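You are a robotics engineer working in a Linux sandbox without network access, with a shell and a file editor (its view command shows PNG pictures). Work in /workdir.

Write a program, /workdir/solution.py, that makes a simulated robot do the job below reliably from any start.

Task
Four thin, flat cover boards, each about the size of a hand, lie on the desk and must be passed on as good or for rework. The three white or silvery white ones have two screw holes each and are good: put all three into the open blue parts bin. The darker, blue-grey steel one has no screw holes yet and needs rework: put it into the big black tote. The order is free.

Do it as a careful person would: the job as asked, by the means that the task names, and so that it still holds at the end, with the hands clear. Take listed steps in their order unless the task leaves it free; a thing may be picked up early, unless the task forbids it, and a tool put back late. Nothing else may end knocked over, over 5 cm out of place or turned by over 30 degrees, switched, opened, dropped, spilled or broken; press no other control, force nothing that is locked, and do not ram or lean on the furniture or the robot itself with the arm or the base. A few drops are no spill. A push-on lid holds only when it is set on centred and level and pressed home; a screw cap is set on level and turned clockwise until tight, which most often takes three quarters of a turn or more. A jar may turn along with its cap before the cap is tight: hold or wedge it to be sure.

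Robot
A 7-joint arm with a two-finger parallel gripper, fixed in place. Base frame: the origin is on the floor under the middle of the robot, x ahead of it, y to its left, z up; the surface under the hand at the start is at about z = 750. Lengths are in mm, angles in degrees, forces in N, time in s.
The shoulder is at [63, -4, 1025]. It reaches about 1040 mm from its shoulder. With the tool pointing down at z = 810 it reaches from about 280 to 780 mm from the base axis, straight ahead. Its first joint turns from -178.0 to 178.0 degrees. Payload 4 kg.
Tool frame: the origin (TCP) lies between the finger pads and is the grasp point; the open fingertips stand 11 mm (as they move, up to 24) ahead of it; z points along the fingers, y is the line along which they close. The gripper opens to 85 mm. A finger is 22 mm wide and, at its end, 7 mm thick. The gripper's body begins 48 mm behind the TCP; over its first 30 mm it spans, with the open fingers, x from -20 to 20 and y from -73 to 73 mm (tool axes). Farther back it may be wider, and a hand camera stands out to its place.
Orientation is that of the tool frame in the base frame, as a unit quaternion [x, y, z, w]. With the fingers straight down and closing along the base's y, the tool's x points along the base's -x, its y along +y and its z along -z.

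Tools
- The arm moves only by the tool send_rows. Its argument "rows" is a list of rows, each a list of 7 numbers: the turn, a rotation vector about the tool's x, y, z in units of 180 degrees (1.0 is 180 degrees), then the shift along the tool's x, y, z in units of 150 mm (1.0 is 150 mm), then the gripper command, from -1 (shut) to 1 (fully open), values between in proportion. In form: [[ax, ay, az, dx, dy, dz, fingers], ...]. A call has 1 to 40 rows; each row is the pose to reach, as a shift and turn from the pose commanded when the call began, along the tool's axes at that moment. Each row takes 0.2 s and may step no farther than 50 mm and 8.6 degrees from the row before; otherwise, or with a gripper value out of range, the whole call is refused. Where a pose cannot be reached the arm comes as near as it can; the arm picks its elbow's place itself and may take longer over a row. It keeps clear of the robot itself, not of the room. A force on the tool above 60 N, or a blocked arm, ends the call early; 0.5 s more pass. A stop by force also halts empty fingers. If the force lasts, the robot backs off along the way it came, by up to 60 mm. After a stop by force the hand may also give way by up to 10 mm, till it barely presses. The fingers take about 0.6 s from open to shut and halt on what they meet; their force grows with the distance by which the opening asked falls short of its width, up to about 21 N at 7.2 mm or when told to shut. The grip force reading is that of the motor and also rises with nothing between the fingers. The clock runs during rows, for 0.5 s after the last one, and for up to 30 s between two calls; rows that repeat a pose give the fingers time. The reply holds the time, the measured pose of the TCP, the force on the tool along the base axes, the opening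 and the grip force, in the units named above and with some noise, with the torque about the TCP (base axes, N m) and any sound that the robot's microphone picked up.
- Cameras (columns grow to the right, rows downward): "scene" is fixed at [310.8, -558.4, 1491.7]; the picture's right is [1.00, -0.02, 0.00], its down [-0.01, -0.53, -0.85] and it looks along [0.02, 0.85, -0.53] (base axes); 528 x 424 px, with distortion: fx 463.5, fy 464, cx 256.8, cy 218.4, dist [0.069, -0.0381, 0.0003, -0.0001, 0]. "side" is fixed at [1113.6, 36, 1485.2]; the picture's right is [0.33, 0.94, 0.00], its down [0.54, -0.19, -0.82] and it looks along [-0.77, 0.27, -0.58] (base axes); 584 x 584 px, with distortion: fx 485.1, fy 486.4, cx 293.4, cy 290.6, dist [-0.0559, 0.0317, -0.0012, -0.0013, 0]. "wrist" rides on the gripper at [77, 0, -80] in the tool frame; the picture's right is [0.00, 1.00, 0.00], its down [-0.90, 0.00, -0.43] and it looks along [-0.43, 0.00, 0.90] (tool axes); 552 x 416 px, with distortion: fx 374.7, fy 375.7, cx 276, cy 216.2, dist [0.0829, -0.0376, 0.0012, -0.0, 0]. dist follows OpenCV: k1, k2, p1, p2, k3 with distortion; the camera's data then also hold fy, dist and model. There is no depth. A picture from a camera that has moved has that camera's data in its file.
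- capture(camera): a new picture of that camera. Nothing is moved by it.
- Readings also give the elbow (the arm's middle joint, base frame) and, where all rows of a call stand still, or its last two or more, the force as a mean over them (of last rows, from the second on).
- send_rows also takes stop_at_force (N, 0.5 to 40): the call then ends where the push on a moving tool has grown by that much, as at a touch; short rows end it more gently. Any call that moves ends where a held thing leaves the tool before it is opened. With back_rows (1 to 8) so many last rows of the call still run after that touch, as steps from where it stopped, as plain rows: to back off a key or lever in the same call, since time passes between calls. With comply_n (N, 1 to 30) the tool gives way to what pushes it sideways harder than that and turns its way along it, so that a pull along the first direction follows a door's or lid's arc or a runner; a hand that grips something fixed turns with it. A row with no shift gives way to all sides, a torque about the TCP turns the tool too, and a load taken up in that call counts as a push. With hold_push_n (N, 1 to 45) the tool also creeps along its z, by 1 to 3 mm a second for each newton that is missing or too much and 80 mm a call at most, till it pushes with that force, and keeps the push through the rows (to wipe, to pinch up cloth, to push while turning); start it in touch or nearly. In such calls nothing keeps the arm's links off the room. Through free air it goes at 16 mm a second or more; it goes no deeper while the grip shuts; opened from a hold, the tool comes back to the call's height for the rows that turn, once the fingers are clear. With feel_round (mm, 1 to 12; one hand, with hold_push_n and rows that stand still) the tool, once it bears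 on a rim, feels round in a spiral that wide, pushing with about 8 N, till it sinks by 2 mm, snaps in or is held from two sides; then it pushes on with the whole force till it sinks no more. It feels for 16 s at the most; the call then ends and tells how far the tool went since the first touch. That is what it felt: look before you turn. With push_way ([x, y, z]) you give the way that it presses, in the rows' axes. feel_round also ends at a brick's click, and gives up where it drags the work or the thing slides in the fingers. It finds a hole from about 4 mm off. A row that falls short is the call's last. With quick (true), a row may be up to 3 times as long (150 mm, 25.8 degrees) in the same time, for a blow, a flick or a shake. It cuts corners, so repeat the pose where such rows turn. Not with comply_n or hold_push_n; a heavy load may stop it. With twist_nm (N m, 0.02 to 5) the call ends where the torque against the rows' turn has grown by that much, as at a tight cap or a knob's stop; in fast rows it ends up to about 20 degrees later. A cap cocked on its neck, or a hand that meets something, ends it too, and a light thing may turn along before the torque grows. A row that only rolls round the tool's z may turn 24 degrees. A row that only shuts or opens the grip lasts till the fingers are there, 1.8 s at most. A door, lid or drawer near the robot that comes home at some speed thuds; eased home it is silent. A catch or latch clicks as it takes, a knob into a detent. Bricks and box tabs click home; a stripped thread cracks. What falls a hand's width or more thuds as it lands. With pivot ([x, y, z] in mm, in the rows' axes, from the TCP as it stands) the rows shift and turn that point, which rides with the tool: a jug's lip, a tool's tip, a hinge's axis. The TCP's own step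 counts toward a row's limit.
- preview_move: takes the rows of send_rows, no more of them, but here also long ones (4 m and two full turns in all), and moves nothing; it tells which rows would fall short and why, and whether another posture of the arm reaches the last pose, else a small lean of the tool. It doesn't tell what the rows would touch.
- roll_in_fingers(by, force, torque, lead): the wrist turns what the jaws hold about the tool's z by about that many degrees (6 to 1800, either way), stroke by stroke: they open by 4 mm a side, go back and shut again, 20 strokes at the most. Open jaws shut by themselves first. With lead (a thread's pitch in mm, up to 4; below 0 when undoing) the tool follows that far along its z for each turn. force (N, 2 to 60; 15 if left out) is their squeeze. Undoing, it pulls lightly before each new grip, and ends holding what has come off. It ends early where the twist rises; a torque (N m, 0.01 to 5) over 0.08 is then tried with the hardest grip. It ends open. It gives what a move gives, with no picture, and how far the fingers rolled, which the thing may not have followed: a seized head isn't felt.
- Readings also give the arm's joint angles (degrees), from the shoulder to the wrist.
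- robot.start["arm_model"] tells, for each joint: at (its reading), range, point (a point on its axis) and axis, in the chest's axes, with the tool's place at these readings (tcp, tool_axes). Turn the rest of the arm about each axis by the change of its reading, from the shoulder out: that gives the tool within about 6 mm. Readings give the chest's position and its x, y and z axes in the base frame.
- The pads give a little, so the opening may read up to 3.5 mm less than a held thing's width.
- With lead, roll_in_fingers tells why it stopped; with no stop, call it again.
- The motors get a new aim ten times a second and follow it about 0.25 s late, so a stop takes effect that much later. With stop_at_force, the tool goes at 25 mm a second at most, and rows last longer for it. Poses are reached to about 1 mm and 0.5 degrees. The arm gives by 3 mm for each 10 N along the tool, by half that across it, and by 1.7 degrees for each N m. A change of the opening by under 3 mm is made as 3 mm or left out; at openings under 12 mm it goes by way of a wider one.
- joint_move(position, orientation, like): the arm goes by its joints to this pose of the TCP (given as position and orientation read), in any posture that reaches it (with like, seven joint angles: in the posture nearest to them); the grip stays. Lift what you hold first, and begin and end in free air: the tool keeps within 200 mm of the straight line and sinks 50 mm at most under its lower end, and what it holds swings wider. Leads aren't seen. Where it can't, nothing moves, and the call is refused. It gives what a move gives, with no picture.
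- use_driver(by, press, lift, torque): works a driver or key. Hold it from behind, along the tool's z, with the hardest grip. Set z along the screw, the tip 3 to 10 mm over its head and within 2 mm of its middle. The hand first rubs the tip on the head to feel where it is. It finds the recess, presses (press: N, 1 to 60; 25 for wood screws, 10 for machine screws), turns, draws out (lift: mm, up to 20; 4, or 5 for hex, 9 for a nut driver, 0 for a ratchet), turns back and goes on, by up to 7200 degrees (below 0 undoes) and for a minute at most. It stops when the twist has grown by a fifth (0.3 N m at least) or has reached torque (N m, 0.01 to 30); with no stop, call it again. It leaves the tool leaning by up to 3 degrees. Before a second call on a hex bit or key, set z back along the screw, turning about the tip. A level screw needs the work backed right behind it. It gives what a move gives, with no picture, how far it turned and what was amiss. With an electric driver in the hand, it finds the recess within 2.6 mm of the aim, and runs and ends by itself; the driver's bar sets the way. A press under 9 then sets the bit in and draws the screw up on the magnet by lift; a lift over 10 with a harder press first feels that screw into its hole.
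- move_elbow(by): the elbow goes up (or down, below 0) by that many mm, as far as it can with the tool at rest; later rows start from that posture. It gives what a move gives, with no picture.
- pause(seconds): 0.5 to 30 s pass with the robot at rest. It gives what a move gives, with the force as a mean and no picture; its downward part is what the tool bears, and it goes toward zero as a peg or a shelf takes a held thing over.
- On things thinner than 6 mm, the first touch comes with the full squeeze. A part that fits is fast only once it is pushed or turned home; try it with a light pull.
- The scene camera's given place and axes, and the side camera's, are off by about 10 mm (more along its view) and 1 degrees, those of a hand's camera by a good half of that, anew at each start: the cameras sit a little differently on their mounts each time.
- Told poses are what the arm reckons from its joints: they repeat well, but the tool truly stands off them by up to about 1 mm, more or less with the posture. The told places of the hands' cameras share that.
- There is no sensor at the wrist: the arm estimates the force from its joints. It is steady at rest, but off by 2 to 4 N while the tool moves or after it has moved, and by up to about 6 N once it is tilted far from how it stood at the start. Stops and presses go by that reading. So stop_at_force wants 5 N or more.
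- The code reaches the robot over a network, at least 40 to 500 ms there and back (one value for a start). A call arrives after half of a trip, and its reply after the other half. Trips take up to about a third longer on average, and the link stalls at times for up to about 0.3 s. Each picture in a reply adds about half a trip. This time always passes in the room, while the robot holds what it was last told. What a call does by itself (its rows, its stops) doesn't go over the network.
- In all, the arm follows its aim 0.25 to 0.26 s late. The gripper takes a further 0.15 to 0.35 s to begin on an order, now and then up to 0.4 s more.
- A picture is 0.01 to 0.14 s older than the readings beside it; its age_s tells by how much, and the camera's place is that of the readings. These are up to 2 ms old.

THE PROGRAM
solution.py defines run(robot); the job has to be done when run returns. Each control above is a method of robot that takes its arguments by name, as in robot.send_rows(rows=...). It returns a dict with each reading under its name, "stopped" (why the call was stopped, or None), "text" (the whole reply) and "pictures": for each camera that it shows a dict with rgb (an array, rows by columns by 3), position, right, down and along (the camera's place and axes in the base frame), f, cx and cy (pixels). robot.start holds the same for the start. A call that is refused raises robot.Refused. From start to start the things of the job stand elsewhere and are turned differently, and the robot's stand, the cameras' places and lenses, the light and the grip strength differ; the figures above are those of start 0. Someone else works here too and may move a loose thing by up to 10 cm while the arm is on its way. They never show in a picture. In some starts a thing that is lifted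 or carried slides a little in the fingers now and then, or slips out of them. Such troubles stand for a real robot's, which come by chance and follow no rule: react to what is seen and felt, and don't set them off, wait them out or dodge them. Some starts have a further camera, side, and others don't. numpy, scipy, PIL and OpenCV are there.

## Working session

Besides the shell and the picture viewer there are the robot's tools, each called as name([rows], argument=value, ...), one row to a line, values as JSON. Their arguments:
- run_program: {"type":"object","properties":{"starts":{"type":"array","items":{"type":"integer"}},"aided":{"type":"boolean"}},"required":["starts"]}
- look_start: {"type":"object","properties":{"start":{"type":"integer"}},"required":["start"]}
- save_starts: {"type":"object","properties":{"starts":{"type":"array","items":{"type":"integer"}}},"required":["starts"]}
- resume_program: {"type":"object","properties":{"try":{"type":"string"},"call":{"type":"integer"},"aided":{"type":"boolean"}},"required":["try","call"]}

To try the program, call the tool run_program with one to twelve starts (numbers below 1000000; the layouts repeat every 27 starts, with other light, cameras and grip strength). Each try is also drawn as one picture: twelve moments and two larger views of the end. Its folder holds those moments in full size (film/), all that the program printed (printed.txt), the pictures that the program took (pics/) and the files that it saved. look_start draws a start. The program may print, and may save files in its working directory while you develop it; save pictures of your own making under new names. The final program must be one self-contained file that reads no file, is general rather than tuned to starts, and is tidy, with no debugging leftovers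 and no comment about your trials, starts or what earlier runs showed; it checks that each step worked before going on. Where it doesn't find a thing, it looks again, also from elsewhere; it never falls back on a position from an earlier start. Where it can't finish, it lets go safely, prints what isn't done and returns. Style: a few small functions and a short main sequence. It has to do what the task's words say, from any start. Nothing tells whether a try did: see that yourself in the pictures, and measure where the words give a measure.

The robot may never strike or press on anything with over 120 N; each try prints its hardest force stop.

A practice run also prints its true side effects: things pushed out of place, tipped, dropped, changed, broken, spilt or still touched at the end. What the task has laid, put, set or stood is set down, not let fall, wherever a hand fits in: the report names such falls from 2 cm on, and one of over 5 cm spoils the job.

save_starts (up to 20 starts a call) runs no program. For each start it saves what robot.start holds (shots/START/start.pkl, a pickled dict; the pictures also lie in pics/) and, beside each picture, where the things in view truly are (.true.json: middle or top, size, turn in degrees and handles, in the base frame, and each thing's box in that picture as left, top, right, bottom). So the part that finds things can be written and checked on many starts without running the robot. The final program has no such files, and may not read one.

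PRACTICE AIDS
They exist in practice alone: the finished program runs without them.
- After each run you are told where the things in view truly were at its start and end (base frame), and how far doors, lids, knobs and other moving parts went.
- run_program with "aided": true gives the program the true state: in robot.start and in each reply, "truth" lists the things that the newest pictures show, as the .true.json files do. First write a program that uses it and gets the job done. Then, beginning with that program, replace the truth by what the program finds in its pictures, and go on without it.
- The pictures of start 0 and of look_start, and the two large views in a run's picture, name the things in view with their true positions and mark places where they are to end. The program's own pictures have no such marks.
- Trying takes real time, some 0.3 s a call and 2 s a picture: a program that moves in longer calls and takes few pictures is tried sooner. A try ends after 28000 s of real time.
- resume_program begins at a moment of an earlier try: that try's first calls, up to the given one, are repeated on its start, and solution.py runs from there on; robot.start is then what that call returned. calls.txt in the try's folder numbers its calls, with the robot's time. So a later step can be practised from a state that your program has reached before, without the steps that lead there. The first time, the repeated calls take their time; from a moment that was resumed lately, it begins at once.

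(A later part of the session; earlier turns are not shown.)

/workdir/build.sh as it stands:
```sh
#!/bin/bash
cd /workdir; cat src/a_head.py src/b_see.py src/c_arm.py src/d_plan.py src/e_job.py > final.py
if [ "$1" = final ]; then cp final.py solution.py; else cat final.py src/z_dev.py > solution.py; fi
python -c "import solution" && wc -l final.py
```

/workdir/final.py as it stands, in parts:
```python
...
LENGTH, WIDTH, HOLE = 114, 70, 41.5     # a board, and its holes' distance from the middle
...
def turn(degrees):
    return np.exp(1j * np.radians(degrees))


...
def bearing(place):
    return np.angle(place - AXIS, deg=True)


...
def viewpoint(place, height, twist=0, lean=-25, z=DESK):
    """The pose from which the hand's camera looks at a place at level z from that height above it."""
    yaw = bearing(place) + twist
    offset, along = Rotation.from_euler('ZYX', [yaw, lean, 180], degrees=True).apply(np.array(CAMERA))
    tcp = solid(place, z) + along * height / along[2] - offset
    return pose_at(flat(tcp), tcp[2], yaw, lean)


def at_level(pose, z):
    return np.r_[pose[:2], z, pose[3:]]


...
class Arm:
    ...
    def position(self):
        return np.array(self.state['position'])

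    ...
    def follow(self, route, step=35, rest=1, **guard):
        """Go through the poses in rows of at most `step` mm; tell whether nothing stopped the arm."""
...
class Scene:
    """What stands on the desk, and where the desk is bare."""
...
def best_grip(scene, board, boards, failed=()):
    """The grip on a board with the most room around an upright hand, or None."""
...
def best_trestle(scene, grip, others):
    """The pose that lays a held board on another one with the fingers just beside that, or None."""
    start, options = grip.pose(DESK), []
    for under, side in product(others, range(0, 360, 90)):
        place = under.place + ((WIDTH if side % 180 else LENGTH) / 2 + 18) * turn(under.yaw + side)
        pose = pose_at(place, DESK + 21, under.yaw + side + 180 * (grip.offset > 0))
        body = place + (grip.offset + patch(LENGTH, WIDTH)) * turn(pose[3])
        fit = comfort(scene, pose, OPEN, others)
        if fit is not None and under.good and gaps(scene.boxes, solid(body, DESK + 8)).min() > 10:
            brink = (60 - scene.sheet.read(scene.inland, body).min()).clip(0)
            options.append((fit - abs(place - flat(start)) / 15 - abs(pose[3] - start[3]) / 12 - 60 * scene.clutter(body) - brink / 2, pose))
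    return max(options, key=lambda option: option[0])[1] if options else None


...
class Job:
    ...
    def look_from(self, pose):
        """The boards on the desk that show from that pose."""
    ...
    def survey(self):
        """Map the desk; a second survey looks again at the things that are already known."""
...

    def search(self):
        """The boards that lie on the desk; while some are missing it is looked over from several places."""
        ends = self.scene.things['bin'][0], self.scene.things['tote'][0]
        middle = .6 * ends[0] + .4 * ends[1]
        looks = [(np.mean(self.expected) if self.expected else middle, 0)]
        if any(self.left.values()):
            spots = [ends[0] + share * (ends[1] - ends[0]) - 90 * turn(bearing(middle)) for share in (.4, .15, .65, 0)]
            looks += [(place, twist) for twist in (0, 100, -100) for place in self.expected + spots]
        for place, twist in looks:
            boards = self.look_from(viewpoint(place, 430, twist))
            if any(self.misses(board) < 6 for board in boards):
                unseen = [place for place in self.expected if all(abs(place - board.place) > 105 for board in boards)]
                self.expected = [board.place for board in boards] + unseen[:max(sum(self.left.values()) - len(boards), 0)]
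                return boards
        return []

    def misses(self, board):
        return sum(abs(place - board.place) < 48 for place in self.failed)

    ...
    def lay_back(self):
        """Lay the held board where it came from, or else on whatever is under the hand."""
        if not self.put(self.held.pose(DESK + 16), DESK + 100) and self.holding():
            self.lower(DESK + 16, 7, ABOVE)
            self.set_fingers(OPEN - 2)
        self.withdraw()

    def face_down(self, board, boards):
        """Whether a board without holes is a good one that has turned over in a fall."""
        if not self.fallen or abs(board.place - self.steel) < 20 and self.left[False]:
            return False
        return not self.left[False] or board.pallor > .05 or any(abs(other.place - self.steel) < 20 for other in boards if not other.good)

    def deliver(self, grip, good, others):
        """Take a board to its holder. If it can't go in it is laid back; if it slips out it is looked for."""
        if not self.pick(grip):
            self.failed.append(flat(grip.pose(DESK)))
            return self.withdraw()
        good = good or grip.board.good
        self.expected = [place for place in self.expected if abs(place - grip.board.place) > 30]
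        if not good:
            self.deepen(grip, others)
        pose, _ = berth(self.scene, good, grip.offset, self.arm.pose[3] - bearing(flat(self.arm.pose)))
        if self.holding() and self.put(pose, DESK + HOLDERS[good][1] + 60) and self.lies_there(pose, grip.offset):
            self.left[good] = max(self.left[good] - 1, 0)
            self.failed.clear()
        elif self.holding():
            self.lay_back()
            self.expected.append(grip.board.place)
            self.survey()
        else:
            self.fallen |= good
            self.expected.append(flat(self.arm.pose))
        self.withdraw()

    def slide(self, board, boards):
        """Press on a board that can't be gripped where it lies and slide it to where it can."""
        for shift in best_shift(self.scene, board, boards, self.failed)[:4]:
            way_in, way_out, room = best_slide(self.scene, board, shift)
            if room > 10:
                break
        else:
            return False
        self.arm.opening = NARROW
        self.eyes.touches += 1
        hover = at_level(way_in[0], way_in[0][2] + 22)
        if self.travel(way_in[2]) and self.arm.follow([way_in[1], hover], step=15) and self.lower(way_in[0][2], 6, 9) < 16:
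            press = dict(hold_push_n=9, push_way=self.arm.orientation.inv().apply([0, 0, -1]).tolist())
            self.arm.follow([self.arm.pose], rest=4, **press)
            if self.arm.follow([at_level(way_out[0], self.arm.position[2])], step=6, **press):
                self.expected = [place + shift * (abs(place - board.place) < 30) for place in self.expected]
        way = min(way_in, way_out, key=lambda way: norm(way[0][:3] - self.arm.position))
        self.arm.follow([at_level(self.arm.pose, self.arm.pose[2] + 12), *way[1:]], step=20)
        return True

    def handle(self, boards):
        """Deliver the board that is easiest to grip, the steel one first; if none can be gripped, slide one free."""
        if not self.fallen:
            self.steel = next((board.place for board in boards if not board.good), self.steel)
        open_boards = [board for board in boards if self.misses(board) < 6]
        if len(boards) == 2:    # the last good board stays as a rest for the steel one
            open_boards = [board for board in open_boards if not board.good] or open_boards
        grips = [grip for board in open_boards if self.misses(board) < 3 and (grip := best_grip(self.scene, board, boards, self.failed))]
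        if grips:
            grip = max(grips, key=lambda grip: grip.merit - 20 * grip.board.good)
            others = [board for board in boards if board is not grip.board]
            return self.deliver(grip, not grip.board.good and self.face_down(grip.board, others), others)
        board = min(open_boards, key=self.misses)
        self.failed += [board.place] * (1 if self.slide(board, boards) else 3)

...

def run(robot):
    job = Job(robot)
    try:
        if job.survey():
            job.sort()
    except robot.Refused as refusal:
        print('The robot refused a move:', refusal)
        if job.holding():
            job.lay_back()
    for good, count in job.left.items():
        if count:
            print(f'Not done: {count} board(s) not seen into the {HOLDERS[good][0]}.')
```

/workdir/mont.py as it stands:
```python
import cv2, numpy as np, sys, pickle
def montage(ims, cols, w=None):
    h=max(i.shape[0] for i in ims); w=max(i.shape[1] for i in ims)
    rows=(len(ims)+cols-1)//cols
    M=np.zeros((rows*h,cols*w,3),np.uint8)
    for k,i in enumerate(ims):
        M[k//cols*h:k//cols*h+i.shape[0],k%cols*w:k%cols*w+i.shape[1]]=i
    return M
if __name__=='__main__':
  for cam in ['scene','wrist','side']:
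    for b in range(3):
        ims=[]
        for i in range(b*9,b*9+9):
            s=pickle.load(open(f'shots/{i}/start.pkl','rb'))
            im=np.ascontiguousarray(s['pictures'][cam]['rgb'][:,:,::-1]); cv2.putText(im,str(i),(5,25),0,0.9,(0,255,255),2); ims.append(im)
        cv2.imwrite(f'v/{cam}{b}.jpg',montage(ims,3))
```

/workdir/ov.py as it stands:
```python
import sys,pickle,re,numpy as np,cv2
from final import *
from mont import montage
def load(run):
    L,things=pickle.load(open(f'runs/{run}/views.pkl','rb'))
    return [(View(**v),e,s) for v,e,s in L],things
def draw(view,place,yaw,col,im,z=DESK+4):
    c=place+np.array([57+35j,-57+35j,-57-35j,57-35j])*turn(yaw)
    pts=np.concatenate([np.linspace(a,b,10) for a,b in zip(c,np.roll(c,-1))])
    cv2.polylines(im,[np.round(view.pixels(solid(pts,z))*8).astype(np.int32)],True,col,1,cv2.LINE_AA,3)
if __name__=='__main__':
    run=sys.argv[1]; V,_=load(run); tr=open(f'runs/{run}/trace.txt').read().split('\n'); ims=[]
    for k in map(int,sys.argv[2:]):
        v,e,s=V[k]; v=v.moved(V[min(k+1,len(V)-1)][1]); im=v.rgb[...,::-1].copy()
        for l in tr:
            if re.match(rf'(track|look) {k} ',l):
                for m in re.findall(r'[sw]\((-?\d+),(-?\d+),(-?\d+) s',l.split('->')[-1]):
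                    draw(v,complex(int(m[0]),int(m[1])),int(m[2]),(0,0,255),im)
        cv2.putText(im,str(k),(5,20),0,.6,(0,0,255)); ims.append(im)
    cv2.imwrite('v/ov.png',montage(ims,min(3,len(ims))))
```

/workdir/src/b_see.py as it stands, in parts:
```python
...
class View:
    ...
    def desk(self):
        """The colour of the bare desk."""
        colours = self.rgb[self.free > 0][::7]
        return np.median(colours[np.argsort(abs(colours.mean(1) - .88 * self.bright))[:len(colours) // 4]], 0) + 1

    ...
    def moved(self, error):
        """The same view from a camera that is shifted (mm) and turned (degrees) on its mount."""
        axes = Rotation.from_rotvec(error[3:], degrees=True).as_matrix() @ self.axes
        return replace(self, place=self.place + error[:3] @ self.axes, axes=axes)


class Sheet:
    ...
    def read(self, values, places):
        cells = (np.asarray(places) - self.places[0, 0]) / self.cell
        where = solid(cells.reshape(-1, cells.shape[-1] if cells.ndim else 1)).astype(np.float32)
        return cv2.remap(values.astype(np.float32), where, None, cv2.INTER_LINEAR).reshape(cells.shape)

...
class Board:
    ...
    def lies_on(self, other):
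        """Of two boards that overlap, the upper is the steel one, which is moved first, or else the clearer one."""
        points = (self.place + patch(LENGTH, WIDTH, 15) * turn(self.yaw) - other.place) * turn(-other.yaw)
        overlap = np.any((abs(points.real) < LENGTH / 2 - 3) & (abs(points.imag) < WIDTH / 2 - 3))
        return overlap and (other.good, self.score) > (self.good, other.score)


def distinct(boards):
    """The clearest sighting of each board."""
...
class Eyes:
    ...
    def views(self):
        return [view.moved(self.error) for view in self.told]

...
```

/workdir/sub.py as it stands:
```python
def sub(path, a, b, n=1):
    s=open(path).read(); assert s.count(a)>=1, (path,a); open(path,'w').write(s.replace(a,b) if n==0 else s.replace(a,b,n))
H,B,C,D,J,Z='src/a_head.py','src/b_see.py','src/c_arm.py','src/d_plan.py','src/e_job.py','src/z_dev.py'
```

```bash
cd /workdir && cat > e2.py <<'E'
from sub import *
s=open(J).read()
a=s.index('    def search(self):'); b=s.index('    def misses(self')
s=s[:a]+'''    def search(self):
        """The boards that lie on the desk; while some are missing it is looked over closely and from several sides."""
        ends = self.scene.things['bin'][0], self.scene.things['tote'][0]
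        spots = [ends[0] + share * (ends[1] - ends[0]) - 90 * turn(bearing(sum(ends) / 2)) for share in (.4, .15, .65, 0)]
        looks = [(np.mean(self.expected or spots[0]), 430, 0)]
        looks += [(place, 300, twist) for place in self.expected[::-1] for twist in (0, 100, -100)]
        looks += [(place, 430, twist) for twist in (0, 100, -100) for place in spots]
        boards = []
        for place, height, twist in looks:
            if all(abs(place - board.place) > 10 for board in boards):
                boards = distinct(boards + self.look_from(viewpoint(place, height, twist)))
            if len(boards) >= sum(self.left.values()):
                break
        self.expected = [board.place for board in boards]
        return boards

'''+s[b:]
a=s.index('    def handle(self'); b=s.index('def run(robot)')
s=s[:a]+'''    def grip_on(self, board, boards):
        """The best grip on a board; if need be, the fingers may stand on one that lies under it."""
        beside = [other for other in boards if not board.lies_on(other)]
        return best_grip(self.scene, board, boards, self.failed) or best_grip(self.scene, board, beside, self.failed)

    def handle(self, free, boards):
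        """Deliver the free board that is easiest to grip, the steel one first; if none can be gripped, slide one."""
        if not self.fallen:
            self.steel = next((board.place for board in boards if not board.good), self.steel)
        if len(boards) == 2:    # the last good board stays as a rest for the steel one
            free = [board for board in free if not board.good] or free
        grips = [grip for board in free if self.misses(board) < 3 and (grip := self.grip_on(board, boards))]
        if grips:
            grip = max(grips, key=lambda grip: (not grip.board.good, grip.merit))
            others = [board for board in boards if board is not grip.board]
            return self.deliver(grip, not grip.board.good and self.face_down(grip.board, others), others)
        board = min(free, key=self.misses)
        self.failed += [board.place] * (1 if self.slide(board, boards) else 3)

    def sort(self):
        """Handle boards until none shows on the desk."""
        for _ in range(24):
            boards = self.search()
            free = [board for board in boards if self.misses(board) < 6 and not any(other.lies_on(board) for other in boards)]
            if not free:
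                break
            self.handle(free, boards)


'''+s[b:]
open(J,'w').write(s)
sub(J,'''            if self.arm.follow([at_level(way_out[0], self.arm.position[2])], step=6, **press):
                self.expected = [place + shift * (abs(place - board.place) < 30) for place in self.expected]
''','''            self.arm.follow([at_level(way_out[0], self.arm.position[2])], step=6, **press)
''')
sub(J,'''            self.lay_back()
            self.expected.append(grip.board.place)
            self.survey()''','''            self.lay_back()
            self.survey()''')
sub(D,'''    """The pose that lays a held board on another one with the fingers just beside that, or None."""''','''    """The pose that lays a held board across another one with the fingers just beside that, or None."""''')
sub(D,'''    for under, side in product(others, range(0, 360, 90)):
        place = under.place + ((WIDTH if side % 180 else LENGTH) / 2 + 18) * turn(under.yaw + side)''','''    for under, side in product(others, (90, -90)):
        place = under.place + (WIDTH / 2 + 18) * turn(under.yaw + side)''')
E
python e2.py && ./build.sh && cat > t9.py <<'E'
from ov import *
import glob,os,final,keep_v20 as old
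for p in sorted(glob.glob('runs/*/views.pkl')):
    run=os.path.basename(os.path.dirname(p))
    if run<'014' : continue
    V,things=load(run)
    if not things: continue
    tr=open(f'runs/{run}/trace.txt').read().split('\n')
    i=[i for i,l in enumerate(tr) if l.startswith('survey')][0]
    l=next((l for l in tr[i:] if l.startswith('look')),None)
    if not l: continue
    k=int(l.split()[1])
    boards=[Board(complex(int(x),int(y)),int(a),g=='w',1) for g,x,y,a in re.findall(r'([sw])\((-?\d+),(-?\d+),(-?\d+) s',l)]
    sc=Scene(things,[v.moved(V[k][1]) for v,e,s in V[:k]])
    st=[b for b in boards if not b.good]
    if not st: print(run,'no steel');continue
    g=best_grip(sc,st[0],boards)
    if not g: print(run,'no grip'); continue
    o=[b for b in boards if b is not st[0]]
    print(run,len(boards),g.offset,*[None if r is None else np.round(r[:4]) for r in (best_trestle(sc,g,o),old.best_trestle(sc,g,o))])
E
python t9.py
```

```text
994 final.pyTraceback (most recent call last):
  File "/workdir/t9.py", line 14, in <module>
    sc=Scene(things,[v.moved(V[k][1]) for v,e,s in V[:k]])
  File "/workdir/final.py", line 575, in __init__
    self.boxes = [box for name in things for box in boxes_of(SHAPES[name], *things[name])]
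                                                             ~~~~~~^^^^^^
KeyError: 'tray'
```

```bash
cd /workdir && sed -i "s/    if not things: continue/    if not things: continue\n    things.pop('tray',None)/" t9.py && python t9.py
```

```text
014_start7 no grip
014_start8 no grip
015_start21 3 32 [490. 334. 771.  39.] [490. 334. 771.  39.]
015_start7 no grip
015_start8 no grip
016_start110 3 32 [459. 353. 771. 121.] [459. 353. 771. 121.]
016_start111 3 32 [375. 361. 771. -40.] [501. 384. 771.  25.]
016_start121 4 32 [616. -20. 771.  -0.] [669.  55. 771. -90.]
016_start123 3 32 [521. 403. 771. 137.] [431. 384. 771.  47.]
016_start125 3 32 [459. 468. 771. -46.] [442. 378. 771.  44.]
016_start134 3 32 [418. 298. 771. -79.] [516. 405. 771. -40.]
019_start135 no steel
019_start136 3 32 [451. 357. 771.  94.] [372. 405. 771.   4.]
019_start139 3 32 [504. 504. 771. -19.] [504. 504. 771. -19.]
019_start140 4 32 [441. 391. 771.   6.] [441. 391. 771.   6.]
019_start141 4 32 [300. 460. 771. -23.] [300. 460. 771. -23.]
019_start144 1 32 None None
019_start146 3 32 [307. 330. 771.  58.] [399. 335. 771. 148.]
019_start147 3 32 [448. 428. 771. 171.] [448. 428. 771. 171.]
020_start135 3 32 [452. 389. 771. -14.] [452. 389. 771. -14.]
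020_start139 3 32 [504. 504. 771. -19.] [504. 504. 771. -19.]
020_start140 4 32 [442. 390. 771.   6.] [442. 390. 771.   6.]
020_start141 4 32 [300. 460. 771. -23.] [300. 460. 771. -23.]
020_start144 3 32 [543. 423. 771. -78.] [481. 355. 771.  12.]
```

run_program(starts=[141,280,284,286,288,289], aided=true)

```text
start 141: the program ran to its end; ended at 265 s after 115 calls; force stops 0; side effects: none; picture: runs/021_start141/film.png
truly, at the start (base frame, mm): blank cover plate middle [350.0, 441.0, 752.0], turned 157.0 degrees; cover plates bin middle [725.0, 301.0, 795.0], turned -135.0 degrees; steel blank plate middle [430.0, 584.0, 751.0], turned -145.0 degrees; black storage tote middle [74.0, 774.0, 835.0], turned -132.0 degrees; blank cover plate middle [567.0, 420.0, 752.0], turned 128.0 degrees; blank cover plate middle [468.0, 311.0, 752.0], turned -43.0 degrees; purple cordless drill chuck middle [555.0, 221.0, 943.0], turned to -0.0 degrees (shut 0.0, open 360.0); purple cordless drill direction switch middle [638.0, 151.0, 975.0], turned to 20.0 degrees (shut -20.0, open 20.0); purple cordless drill trigger middle [607.0, 177.0, 901.0], slid to -0.0 (shut 0.0, open 8.0); purple cordless drill middle [620.0, 166.0, 883.0], turned -130.0 degrees; drill battery pack middle [618.0, 168.0, 772.0], turned -130.0 degrees
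truly, at the end (base frame, mm): blank cover plate middle [729.0, 297.0, 756.0], turned 46.0 degrees; cover plates bin middle [725.0, 301.0, 795.0], turned -135.0 degrees; steel blank plate middle [72.0, 774.0, 758.0], turned 138.0 degrees; black storage tote middle [74.0, 774.0, 835.0], turned -132.0 degrees; blank cover plate middle [728.0, 297.0, 766.0], turned 45.0 degrees; blank cover plate middle [707.0, 318.0, 761.0], turned -135.0 degrees; purple cordless drill chuck middle [555.0, 221.0, 943.0], turned to -0.0 degrees (shut 0.0, open 360.0); purple cordless drill direction switch middle [638.0, 151.0, 975.0], turned to 20.0 degrees (shut -20.0, open 20.0); purple cordless drill middle [620.0, 166.0, 883.0], turned -130.0 degrees; camera monitor middle [734.0, 529.0, 1000.0], turned -45.0 degrees; heat shrink sleeve middle [240.0, 542.0, 752.0], turned -69.0 degrees; heat shrink sleeve middle [252.0, 558.0, 752.0], turned -73.0 degrees; heat shrink sleeve middle [264.0, 574.0, 752.0], turned -77.0 degrees; heat shrink sleeve middle [276.0, 590.0, 752.0], turned -81.0 degrees; black test lead middle [265.0, 615.0, 752.0]; heat shrink sleeve middle [185.0, 586.0, 752.0], turned -43.0 degrees
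truly, parts that move: purple cordless drill chuck turns from 0 (shut) to 360 (open) degrees: -0 at the start, -0 to -0 on the way, -0 at the end; purple cordless drill direction switch turns from -20 (shut) to 20 (open) degrees: 20 at the start, 20 to 20 on the way, 20 at the end; purple cordless drill trigger slides from 0 (shut) to 8 (open) mm: -0 at the start, -0 to -0 on the way, -0 at the end; telephone one key slides from 0 (shut) to 3 (open) mm: -0 at the start, -0 to -0 on the way, -0 at the end; telephone four key slides from 0 (shut) to 3 (open) mm: -0 at the start, -0 to -0 on the way, -0 at the end; telephone seven key slides from 0 (shut) to 3 (open) mm: -0 at the start, -0 to -0 on the way, -0 at the end; telephone two key slides from 0 (shut) to 3 (open) mm: -0 at the start, -0 to -0 on the way, -0 at the end; telephone star key slides from 0 (shut) to 3 (open) mm: -0 at the start, -0 to -0 on the way, -0 at the end
survey picks trestle put0 put7 c0.90 MISSw pickw put0 c1.28 pickw put6 c1.25 slide pickw put10 c1.28 cpu37

start 280: the program ran to its end; ended at 489 s after 185 calls; force stops 0; side effects: none; picture: runs/021_start280/film.png
truly, at the start (base frame, mm): blank cover plate middle [274.0, 470.0, 752.0], turned 171.0 degrees; cover plates bin middle [654.0, 301.0, 795.0], turned -135.0 degrees; steel blank plate middle [391.0, 589.0, 751.0], turned -74.0 degrees; black storage tote middle [3.0, 774.0, 835.0], turned -132.0 degrees; blank cover plate middle [416.0, 424.0, 752.0], turned 116.0 degrees; blank cover plate middle [397.0, 204.0, 752.0], turned 51.0 degrees; purple cordless drill chuck middle [484.0, 221.0, 943.0], turned to -0.0 degrees (shut 0.0, open 360.0); heat shrink sleeve middle [170.0, 542.0, 752.0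], turned -69.0 degrees; purple cordless drill trigger middle [536.0, 177.0, 901.0], slid to -0.0 (shut 0.0, open 8.0); heat shrink sleeve middle [182.0, 558.0, 752.0], turned -73.0 degrees; purple cordless drill direction switch middle [567.0, 151.0, 975.0], turned to 20.0 degrees (shut -20.0, open 20.0); heat shrink sleeve middle [194.0, 574.0, 752.0], turned -77.0 degrees; heat shrink sleeve middle [206.0, 590.0, 752.0], turned -81.0 degrees
truly, at the end (base frame, mm): blank cover plate middle [655.0, 298.0, 756.0], turned 44.0 degrees; cover plates bin middle [655.0, 301.0, 795.0], turned -135.0 degrees; steel blank plate middle [-16.0, 792.0, 758.0], turned -42.0 degrees; black storage tote middle [3.0, 774.0, 835.0], turned -132.0 degrees; blank cover plate middle [654.0, 296.0, 761.0], turned 44.0 degrees; blank cover plate middle [397.0, 204.0, 752.0], turned 51.0 degrees; purple cordless drill direction switch middle [567.0, 151.0, 975.0], turned to 20.0 degrees (shut -20.0, open 20.0); purple cordless drill chuck middle [484.0, 221.0, 943.0], turned to -0.0 degrees (shut 0.0, open 360.0); purple cordless drill middle [549.0, 166.0, 883.0], turned -130.0 degrees; camera monitor middle [663.0, 529.0, 1000.0], turned -45.0 degrees; drill battery pack middle [547.0, 168.0, 772.0], turned -130.0 degrees; stubby impact driver chuck middle [898.0, 122.0, 943.0], turned to -0.0 degrees (shut 0.0, open 360.0); monitor power key middle [880.0, 279.0, 833.0], slid to -0.0 (shut 0.0, open 3.0); bit wallet middle [827.0, 149.0, 761.0], turned -127.0 degrees; black tape roll middle [686.0, 7.0, 765.0], turned -135.0 degrees; stubby impact driver middle [958.0, 81.0, 883.0], turned -125.0 degrees
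truly, parts that move: purple cordless drill chuck turns from 0 (shut) to 360 (open) degrees: -0 at the start, -0 to -0 on the way, -0 at the end; purple cordless drill trigger slides from 0 (shut) to 8 (open) mm: -0 at the start, -0 to -0 on the way, -0 at the end; purple cordless drill direction switch turns from -20 (shut) to 20 (open) degrees: 20 at the start, 20 to 20 on the way, 20 at the end; telephone one key slides from 0 (shut) to 3 (open) mm: -0 at the start, -0 to -0 on the way, -0 at the end; telephone four key slides from 0 (shut) to 3 (open) mm: -0 at the start, -0 to -0 on the way, -0 at the end; telephone seven key slides from 0 (shut) to 3 (open) mm: -0 at the start, -0 to -0 on the way, -0 at the end; telephone star key slides from 0 (shut) to 3 (open) mm: -0 at the start, -0 to -0 on the way, -0 at the end; telephone two key slides from 0 (shut) to 3 (open) mm: -0 at the start, -0 to -0 on the way, -0 at the end
Not done: 1 board(s) not seen into the bin.
straight survey picks trestle put0 LOST[326 465 764] put5 c0.89 pickw put0 c1.32 straight pickw put5 c1.34 cpu113

start 284: the program ran to its end; ended at 255 s after 118 calls; force stops 0; side effects: none; picture: runs/021_start284/film.png
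truly, at the start (base frame, mm): blank cover plate middle [284.0, 443.0, 752.0], turned 113.0 degrees; cover plates bin middle [689.0, 336.0, 795.0], turned -135.0 degrees; steel blank plate middle [417.0, 601.0, 751.0], turned -45.0 degrees; black storage tote middle [39.0, 810.0, 835.0], turned -132.0 degrees; blank cover plate middle [454.0, 465.0, 752.0], turned -148.0 degrees; blank cover plate middle [361.0, 349.0, 752.0], turned -63.0 degrees
truly, at the end (base frame, mm): blank cover plate middle [692.0, 339.0, 756.0], turned 44.0 degrees; cover plates bin middle [690.0, 336.0, 795.0], turned -135.0 degrees; steel blank plate middle [26.0, 824.0, 758.0], turned 138.0 degrees; black storage tote middle [39.0, 810.0, 835.0], turned -132.0 degrees; blank cover plate middle [693.0, 337.0, 761.0], turned -135.0 degrees; blank cover plate middle [692.0, 337.0, 766.0], turned -136.0 degrees; purple cordless drill chuck middle [519.0, 256.0, 943.0], turned to -0.0 degrees (shut 0.0, open 360.0); purple cordless drill direction switch middle [602.0, 186.0, 975.0], turned to 20.0 degrees (shut -20.0, open 20.0); purple cordless drill middle [585.0, 201.0, 883.0], turned -130.0 degrees; camera monitor middle [698.0, 564.0, 1000.0], turned -45.0 degrees; heat shrink sleeve middle [205.0, 577.0, 752.0], turned -69.0 degrees; heat shrink sleeve middle [217.0, 593.0, 752.0], turned -73.0 degrees; heat shrink sleeve middle [229.0, 610.0, 752.0], turned -77.0 degrees; heat shrink sleeve middle [241.0, 626.0, 752.0], turned -81.0 degrees; black test lead middle [230.0, 650.0, 752.0]; drill battery pack middle [582.0, 203.0, 772.0], turned -130.0 degrees
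truly, parts that move: telephone one key slides from 0 (shut) to 3 (open) mm: -0 at the start, -0 to -0 on the way, -0 at the end; telephone four key slides from 0 (shut) to 3 (open) mm: -0 at the start, -0 to -0 on the way, -0 at the end; telephone seven key slides from 0 (shut) to 3 (open) mm: -0 at the start, -0 to -0 on the way, -0 at the end; purple cordless drill chuck turns from 0 (shut) to 360 (open) degrees: -0 at the start, -0 to -0 on the way, -0 at the end; purple cordless drill direction switch turns from -20 (shut) to 20 (open) degrees: 20 at the start, 20 to 20 on the way, 20 at the end; stubby impact driver chuck turns from 0 (shut) to 360 (open) degrees: -0 at the start, -0 to -0 on the way, -0 at the end; stubby impact driver trigger slides from 0 (shut) to 8 (open) mm: -0 at the start, -0 to -0 on the way, -0 at the end; monitor power key slides from 0 (shut) to 3 (open) mm: -0 at the start, -0 to -0 on the way, -0 at the end
short[-12.7 390 1110] straight survey picks trestle put0 put13 c0.88 MISSw pickw put1 c1.27 pickw put6 c1.27 slide pickw put10 c1.23 cpu36

start 286: the program ran to its end; ended at 246 s after 103 calls; force stops 0; side effects: none; picture: runs/021_start286/film.png
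truly, at the start (base frame, mm): blank cover plate middle [278.0, 434.0, 752.0], turned 139.0 degrees; cover plates bin middle [689.0, 265.0, 795.0], turned -135.0 degrees; steel blank plate middle [390.0, 528.0, 751.0], turned -43.0 degrees; black storage tote middle [39.0, 739.0, 835.0], turned -132.0 degrees; blank cover plate middle [477.0, 401.0, 752.0], turned 5.0 degrees; blank cover plate middle [405.0, 272.0, 752.0], turned -171.0 degrees; purple cordless drill chuck middle [519.0, 185.0, 943.0], turned to -0.0 degrees (shut 0.0, open 360.0); purple cordless drill direction switch middle [602.0, 116.0, 975.0], turned to 20.0 degrees (shut -20.0, open 20.0); purple cordless drill trigger middle [571.0, 142.0, 901.0], slid to -0.0 (shut 0.0, open 8.0); purple cordless drill middle [585.0, 130.0, 883.0], turned -130.0 degrees
truly, at the end (base frame, mm): blank cover plate middle [692.0, 259.0, 756.0], turned 45.0 degrees; cover plates bin middle [689.0, 265.0, 795.0], turned -135.0 degrees; steel blank plate middle [27.0, 747.0, 758.0], turned -42.0 degrees; black storage tote middle [39.0, 739.0, 835.0], turned -132.0 degrees; blank cover plate middle [691.0, 260.0, 761.0], turned 44.0 degrees; blank cover plate middle [710.0, 241.0, 766.0], turned -135.0 degrees; purple cordless drill chuck middle [519.0, 185.0, 943.0], turned to -0.0 degrees (shut 0.0, open 360.0); purple cordless drill direction switch middle [602.0, 116.0, 975.0], turned to 20.0 degrees (shut -20.0, open 20.0); purple cordless drill middle [585.0, 130.0, 883.0], turned -130.0 degrees; camera monitor middle [698.0, 493.0, 1000.0], turned -45.0 degrees; heat shrink sleeve middle [205.0, 506.0, 752.0], turned -69.0 degrees; heat shrink sleeve middle [217.0, 523.0, 752.0], turned -73.0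 degrees; heat shrink sleeve middle [229.0, 539.0, 752.0], turned -77.0 degrees; heat shrink sleeve middle [241.0, 555.0, 752.0], turned -81.0 degrees; black test lead middle [230.0, 580.0, 752.0]; drill battery pack middle [582.0, 132.0, 772.0], turned -130.0 degrees
truly, parts that move: purple cordless drill chuck turns from 0 (shut) to 360 (open) degrees: -0 at the start, -0 to -0 on the way, -0 at the end; purple cordless drill direction switch turns from -20 (shut) to 20 (open) degrees: 20 at the start, 20 to 20 on the way, 20 at the end; purple cordless drill trigger slides from 0 (shut) to 8 (open) mm: -0 at the start, -0 to -0 on the way, -0 at the end; stubby impact driver chuck turns from 0 (shut) to 360 (open) degrees: -0 at the start, -0 to -0 on the way, -0 at the end; monitor power key slides from 0 (shut) to 3 (open) mm: -0 at the start, -0 to -0 on the way, -0 at the end; telephone one key slides from 0 (shut) to 3 (open) mm: -0 at the start, -0 to -0 on the way, -0 at the end; telephone two key slides from 0 (shut) to 3 (open) mm: -0 at the start, -0 to -0 on the way, -0 at the end; telephone three key slides from 0 (shut) to 3 (open) mm: -0 at the start, -0 to -0 on the way, -0 at the end
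straight survey picks trestle put0 put1 c0.91 pickw put2 c1.32 pickw put6 c1.27 pickw put11 c1.16 cpu33

start 288: the program ran to its end; ended at 237 s after 112 calls; force stops 0; side effects: none; picture: runs/021_start288/film.png
truly, at the start (base frame, mm): blank cover plate middle [287.0, 380.0, 752.0], turned -177.0 degrees; cover plates bin middle [689.0, 265.0, 795.0], turned -135.0 degrees; steel blank plate middle [429.0, 542.0, 751.0], turned 56.0 degrees; black storage tote middle [71.0, 778.0, 835.0], turned -136.0 degrees; blank cover plate middle [503.0, 439.0, 752.0], turned -142.0 degrees; blank cover plate middle [395.0, 233.0, 752.0], turned -138.0 degrees; heat shrink sleeve middle [205.0, 506.0, 752.0], turned -69.0 degrees; heat shrink sleeve middle [217.0, 523.0, 752.0], turned -73.0 degrees; heat shrink sleeve middle [229.0, 539.0, 752.0], turned -77.0 degrees; heat shrink sleeve middle [241.0, 555.0, 752.0], turned -81.0 degrees; heat shrink sleeve middle [150.0, 550.0, 752.0], turned -43.0 degrees; heat shrink sleeve middle [162.0, 566.0, 752.0], turned -47.0 degrees; purple cordless drill chuck middle [519.0, 185.0, 943.0], turned to -0.0 degrees (shut 0.0, open 360.0); black test lead middle [230.0, 580.0, 752.0]; heat shrink sleeve middle [174.0, 583.0, 752.0], turned -51.0 degrees; heat shrink sleeve middle [186.0, 599.0, 752.0], turned -55.0 degrees
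truly, at the end (base frame, mm): blank cover plate middle [692.0, 265.0, 756.0], turned -135.0 degrees; cover plates bin middle [690.0, 265.0, 795.0], turned -135.0 degrees; steel blank plate middle [69.0, 782.0, 758.0], turned -47.0 degrees; black storage tote middle [71.0, 778.0, 835.0], turned -136.0 degrees; blank cover plate middle [690.0, 265.0, 761.0], turned -136.0 degrees; blank cover plate middle [711.0, 245.0, 766.0], turned -134.0 degrees; purple cordless drill chuck middle [519.0, 185.0, 943.0], turned to -0.0 degrees (shut 0.0, open 360.0); purple cordless drill direction switch middle [602.0, 116.0, 975.0], turned to 20.0 degrees (shut -20.0, open 20.0); camera monitor middle [698.0, 493.0, 1000.0], turned -45.0 degrees; purple cordless drill middle [585.0, 130.0, 883.0], turned -130.0 degrees; heat shrink sleeve middle [205.0, 506.0, 752.0], turned -69.0 degrees; heat shrink sleeve middle [217.0, 523.0, 752.0], turned -73.0 degrees; heat shrink sleeve middle [229.0, 539.0, 752.0], turned -77.0 degrees; heat shrink sleeve middle [241.0, 555.0, 752.0], turned -81.0 degrees; black test lead middle [230.0, 580.0, 752.0]; heat shrink sleeve middle [150.0, 550.0, 752.0], turned -43.0 degrees
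truly, parts that move: purple cordless drill chuck turns from 0 (shut) to 360 (open) degrees: -0 at the start, -0 to -0 on the way, -0 at the end; telephone one key slides from 0 (shut) to 3 (open) mm: -0 at the start, -0 to -0 on the way, -0 at the end; telephone four key slides from 0 (shut) to 3 (open) mm: -0 at the start, -0 to -0 on the way, -0 at the end; telephone seven key slides from 0 (shut) to 3 (open) mm: -0 at the start, -0 to -0 on the way, -0 at the end; telephone two key slides from 0 (shut) to 3 (open) mm: -0 at the start, -0 to -0 on the way, -0 at the end; purple cordless drill direction switch turns from -20 (shut) to 20 (open) degrees: 20 at the start, 20 to 20 on the way, 20 at the end; stubby impact driver chuck turns from 0 (shut) to 360 (open) degrees: -0 at the start, -0 to -0 on the way, -0 at the end; monitor power key slides from 0 (shut) to 3 (open) mm: -0 at the start, -0 to -0 on the way, -0 at the end
straight survey straight picks trestle put0 put8 c0.88 pickw put0 c1.23 pickw put6 c0.87 pickw put10 c1.01 cpu37

start 289: the program ran to its end; ended at 237 s after 107 calls; force stops 0; side effects: none; picture: runs/021_start289/film.png
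truly, at the start (base frame, mm): blank cover plate middle [343.0, 436.0, 752.0], turned -163.0 degrees; cover plates bin middle [689.0, 265.0, 795.0], turned -135.0 degrees; steel blank plate middle [417.0, 530.0, 751.0], turned -45.0 degrees; black storage tote middle [39.0, 739.0, 835.0], turned -132.0 degrees; blank cover plate middle [551.0, 412.0, 752.0], turned 28.0 degrees; blank cover plate middle [411.0, 226.0, 752.0], turned 57.0 degrees; heat shrink sleeve middle [205.0, 506.0, 752.0], turned -69.0 degrees; heat shrink sleeve middle [217.0, 523.0, 752.0], turned -73.0 degrees; heat shrink sleeve middle [229.0, 539.0, 752.0], turned -77.0 degrees; purple cordless drill chuck middle [519.0, 185.0, 943.0], turned to -0.0 degrees (shut 0.0, open 360.0); heat shrink sleeve middle [150.0, 550.0, 752.0], turned -43.0 degrees; heat shrink sleeve middle [162.0, 566.0, 752.0], turned -47.0 degrees; heat shrink sleeve middle [241.0, 555.0, 752.0], turned -81.0 degrees; heat shrink sleeve middle [174.0, 583.0, 752.0], turned -51.0 degrees; black test lead middle [230.0, 580.0, 752.0]; heat shrink sleeve middle [186.0, 599.0, 752.0], turned -55.0 degrees
truly, at the end (base frame, mm): blank cover plate middle [692.0, 264.0, 756.0], turned -136.0 degrees; cover plates bin middle [689.0, 265.0, 795.0], turned -135.0 degrees; steel blank plate middle [28.0, 746.0, 758.0], turned -42.0 degrees; black storage tote middle [39.0, 739.0, 835.0], turned -132.0 degrees; blank cover plate middle [713.0, 242.0, 761.0], turned 45.0 degrees; blank cover plate middle [712.0, 243.0, 766.0], turned 45.0 degrees; purple cordless drill chuck middle [519.0, 185.0, 943.0], turned to -0.0 degrees (shut 0.0, open 360.0); purple cordless drill direction switch middle [602.0, 116.0, 975.0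], turned to 20.0 degrees (shut -20.0, open 20.0); purple cordless drill middle [585.0, 130.0, 883.0], turned -130.0 degrees; camera monitor middle [698.0, 493.0, 1000.0], turned -45.0 degrees; heat shrink sleeve middle [205.0, 506.0, 752.0], turned -69.0 degrees; heat shrink sleeve middle [217.0, 523.0, 752.0], turned -73.0 degrees; heat shrink sleeve middle [229.0, 539.0, 752.0], turned -77.0 degrees; heat shrink sleeve middle [241.0, 555.0, 752.0], turned -81.0 degrees; black test lead middle [230.0, 580.0, 752.0]; drill battery pack middle [582.0, 132.0, 772.0], turned -130.0 degrees
truly, parts that move: purple cordless drill chuck turns from 0 (shut) to 360 (open) degrees: -0 at the start, -0 to -0 on the way, -0 at the end; telephone one key slides from 0 (shut) to 3 (open) mm: -0 at the start, -0 to -0 on the way, -0 at the end; telephone four key slides from 0 (shut) to 3 (open) mm: -0 at the start, -0 to -0 on the way, -0 at the end; purple cordless drill direction switch turns from -20 (shut) to 20 (open) degrees: 20 at the start, 20 to 20 on the way, 20 at the end; stubby impact driver chuck turns from 0 (shut) to 360 (open) degrees: -0 at the start, -0 to -0 on the way, -0 at the end; monitor power key slides from 0 (shut) to 3 (open) mm: -0 at the start, -0 to -0 on the way, -0 at the end; telephone two key slides from 0 (shut) to 3 (open) mm: -0 at the start, -0 to -0 on the way, -0 at the end; telephone three key slides from 0 (shut) to 3 (open) mm: -0 at the start, -0 to -0 on the way, -0 at the end
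straight survey straight picks trestle put0 put1 c0.90 pickw put1 c1.30 pickw put6 c1.20 pickw put10 c1.22 cpu35
```

```bash
cd /workdir && grep -E "^(look|track|pick|put|survey|straighten|inspect)" runs/021_start280/trace.txt | cut -c1-170; python ov.py 021_start280 2 3 4 8 9 10
```

```text
look 0 [] [0.00 0.00 0.00 0.00 0.00 0.00]
look 1 [w(271,478,82 s1.13) s(384,596,107 s0.62)] [-0.00 -0.16 -0.92 0.00 -0.01 0.00]
look 2 [w(415,430,26 s1.14) w(400,211,142 s1.07) s(389,590,106 s0.60)] [5.5 5.2 -7.1 0.07 0.18 -0.01]
look 3 [w(394,202,142 s1.22)] [5.5 5.4 -7.2 -0.11 -0.05 -0.87]
look 4 [w(398,203,141 s1.19) w(417,424,26 s1.13)] [6.0 4.7 -7.3 -0.16 0.17 -0.77]
inspect drill [(519,188) 142 0.39] drill[(548,163) 139]
look 5 [] [6.0 4.7 -7.3 -0.16 0.17 -0.77]
inspect bin [(648,303) 135 0.50] bin[(658,300) 135]
straighten [27.0 8.9 -0.20 78 0.10 93 -0.10]
look 6 [] [6.0 4.7 -7.3 -0.16 0.17 -0.77]
inspect tote [(-47,817) 48 0.43] tote[(-0,777) 47]
look 7 [w(415,426,25 s1.16) w(272,471,81 s1.13) s(388,590,107 s0.62)] [6.1 5.3 -7.4 -0.20 0.22 -0.78]
survey True drill[(547,164) 140] bin[(654,297) 134] tote[(-0,775) 47] monitor[(629,537) 45]
look 8 [w(415,425,26 s1.19) w(272,471,81 s1.14) s(390,591,105 s0.65)] [6.1 5.2 -7.3 -0.19 0.22 -0.78]
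look 9 [w(415,425,26 s1.17) w(273,471,81 s1.15) s(389,590,106 s0.61)] [6.1 5.3 -7.3 -0.19 0.22 -0.78]
look 10 [] [6.1 5.3 -7.3 -0.19 0.22 -0.78]
look 11 [w(273,472,82 s1.12) s(390,590,106 s0.65)] [6.1 5.4 -7.3 -0.20 0.22 -0.79]
look 12 [] [6.1 5.4 -7.3 -0.20 0.22 -0.79]
look 13 [w(415,425,26 s1.18) w(273,472,81 s1.16) s(389,590,105 s0.62)] [6.1 5.0 -7.3 -0.16 0.22 -0.80]
look 14 [w(415,426,25 s1.14)] [6.1 4.9 -7.3 -0.15 0.22 -0.79]
look 15 [w(273,471,82 s1.14) s(390,590,105 s0.68)] [6.1 4.9 -7.3 -0.15 0.22 -0.80]
look 16 [] [6.1 4.9 -7.3 -0.15 0.22 -0.80]
look 17 [w(415,426,26 s1.17) w(273,472,81 s1.16)] [6.2 4.9 -7.3 -0.15 0.22 -0.80]
look 18 [w(415,426,26 s1.14)] [6.2 4.9 -7.3 -0.15 0.22 -0.80]
look 19 [w(273,471,81 s1.17) s(390,590,106 s0.69)] [6.2 4.8 -7.3 -0.14 0.22 -0.80]
look 20 [] [6.2 4.8 -7.3 -0.14 0.22 -0.80]
track 21 s(390,590,106 s0.69) -> s(391,591,105 s0.75) [6.2 4.8 -7.3 -0.14 0.22 -0.80]
track 22 s(391,591,105 s0.75) -> s(391,591,104 s0.45) [6.2 4.8 -7.3 -0.14 0.22 -0.80]
pick True grip(s(391,591,104 s0.45) f0 o32 w80 m49)
put True [325 463 771 171 0.00] [326 464 771]
put True [5.8 770 773 137 0.00] [5.9 770 778]
look 24 [w(416,425,25 s1.14) w(273,472,81 s1.14)] [6.2 4.8 -7.3 -0.14 0.22 -0.80]
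look 25 [w(273,471,81 s1.15) w(415,426,25 s1.15)] [6.2 4.8 -7.3 -0.14 0.22 -0.80]
look 26 [] [6.2 4.8 -7.3 -0.14 0.22 -0.80]
look 27 [w(273,471,81 s1.15)] [6.2 4.8 -7.3 -0.15 0.22 -0.80]
look 28 [] [6.2 4.8 -7.3 -0.15 0.22 -0.80]
look 29 [w(273,472,81 s1.16) w(415,426,25 s1.14)] [6.2 4.8 -7.3 -0.14 0.22 -0.80]
look 30 [w(415,426,25 s1.19)] [6.2 4.8 -7.3 -0.14 0.22 -0.79]
look 31 [w(273,471,81 s1.14)] [6.2 4.8 -7.3 -0.14 0.22 -0.79]
look 32 [] [6.2 4.8 -7.3 -0.14 0.22 -0.79]
look 33 [w(415,426,25 s1.17) w(273,471,81 s1.15)] [6.2 4.9 -7.3 -0.15 0.22 -0.79]
look 34 [w(415,426,26 s1.14)] [6.2 4.9 -7.3 -0.15 0.22 -0.79]
look 35 [w(273,471,81 s1.17)] [6.1 4.9 -7.3 -0.16 0.22 -0.78]
look 36 [] [6.1 4.9 -7.3 -0.16 0.22 -0.78]
track 37 w(273,471,81 s1.17) -> w(273,471,81 s1.16) [6.0 4.9 -7.4 -0.15 0.20 -0.77]
track 38 w(273,471,81 s1.16) -> w(274,471,81 s0.82) [5.9 4.7 -7.4 -0.13 0.19 -0.77]
pick True grip(w(274,471,81 s0.82) f0 o32 w80 m50)
put True [632 320 770 -46 0.00] [633 320 770]
look 40 [w(415,426,26 s1.18)] [5.9 4.7 -7.4 -0.13 0.19 -0.77]
look 41 [w(416,426,25 s1.17)] [5.9 4.7 -7.4 -0.13 0.19 -0.77]
look 42 [] [5.9 4.7 -7.4 -0.13 0.19 -0.77]
look 43 [] [5.9 4.7 -7.4 -0.13 0.19 -0.77]
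look 44 [] [5.9 4.7 -7.4 -0.13 0.19 -0.77]
look 45 [w(415,425,25 s1.11)] [5.9 4.7 -7.4 -0.13 0.19 -0.77]
look 46 [w(415,426,25 s1.14)] [5.9 4.7 -7.4 -0.13 0.19 -0.77]
look 47 [] [5.9 4.7 -7.4 -0.13 0.19 -0.77]
look 48 [] [5.9 4.7 -7.4 -0.13 0.19 -0.77]
look 49 [w(415,426,26 s1.18)] [5.9 4.7 -7.4 -0.13 0.19 -0.77]
straighten [59 9.0 2.1 78 -0.30 94 0.70]
look 50 [w(415,426,26 s1.14)] [5.9 4.7 -7.4 -0.13 0.18 -0.77]
look 51 [] [5.9 4.7 -7.4 -0.13 0.18 -0.77]
look 52 [] [5.9 4.7 -7.4 -0.13 0.18 -0.77]
track 53 w(415,426,26 s1.18) -> w(415,425,26 s1.13) [5.8 4.7 -7.4 -0.13 0.17 -0.77]
track 54 w(415,425,26 s1.13) -> w(415,425,25 s0.84) [5.7 4.6 -7.4 -0.12 0.16 -0.77]
pick True grip(w(415,425,25 s0.84) f0 o32 w80 m50)
put True [632 320 770 -46 0.00] [632 320 775]
look 56 [] [5.7 4.6 -7.4 -0.12 0.16 -0.77]
look 57 [] [5.7 4.6 -7.4 -0.12 0.16 -0.77]
look 58 [] [5.7 4.6 -7.4 -0.12 0.16 -0.77]
look 59 [] [5.7 4.6 -7.4 -0.12 0.16 -0.77]
look 60 [] [5.7 4.6 -7.4 -0.12 0.16 -0.77]
look 61 [] [5.7 4.6 -7.4 -0.12 0.16 -0.77]
look 62 [] [5.7 4.6 -7.4 -0.12 0.16 -0.77]
look 63 [] [5.7 4.6 -7.4 -0.12 0.16 -0.77]
look 64 [] [5.7 4.6 -7.4 -0.12 0.16 -0.77]
look 65 [] [5.7 4.6 -7.4 -0.12 0.16 -0.77]
look 66 [] [5.7 4.6 -7.4 -0.12 0.16 -0.77]
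look 67 [] [5.7 4.6 -7.4 -0.12 0.16 -0.77]
look 68 [] [5.7 4.6 -7.4 -0.12 0.16 -0.77]
```

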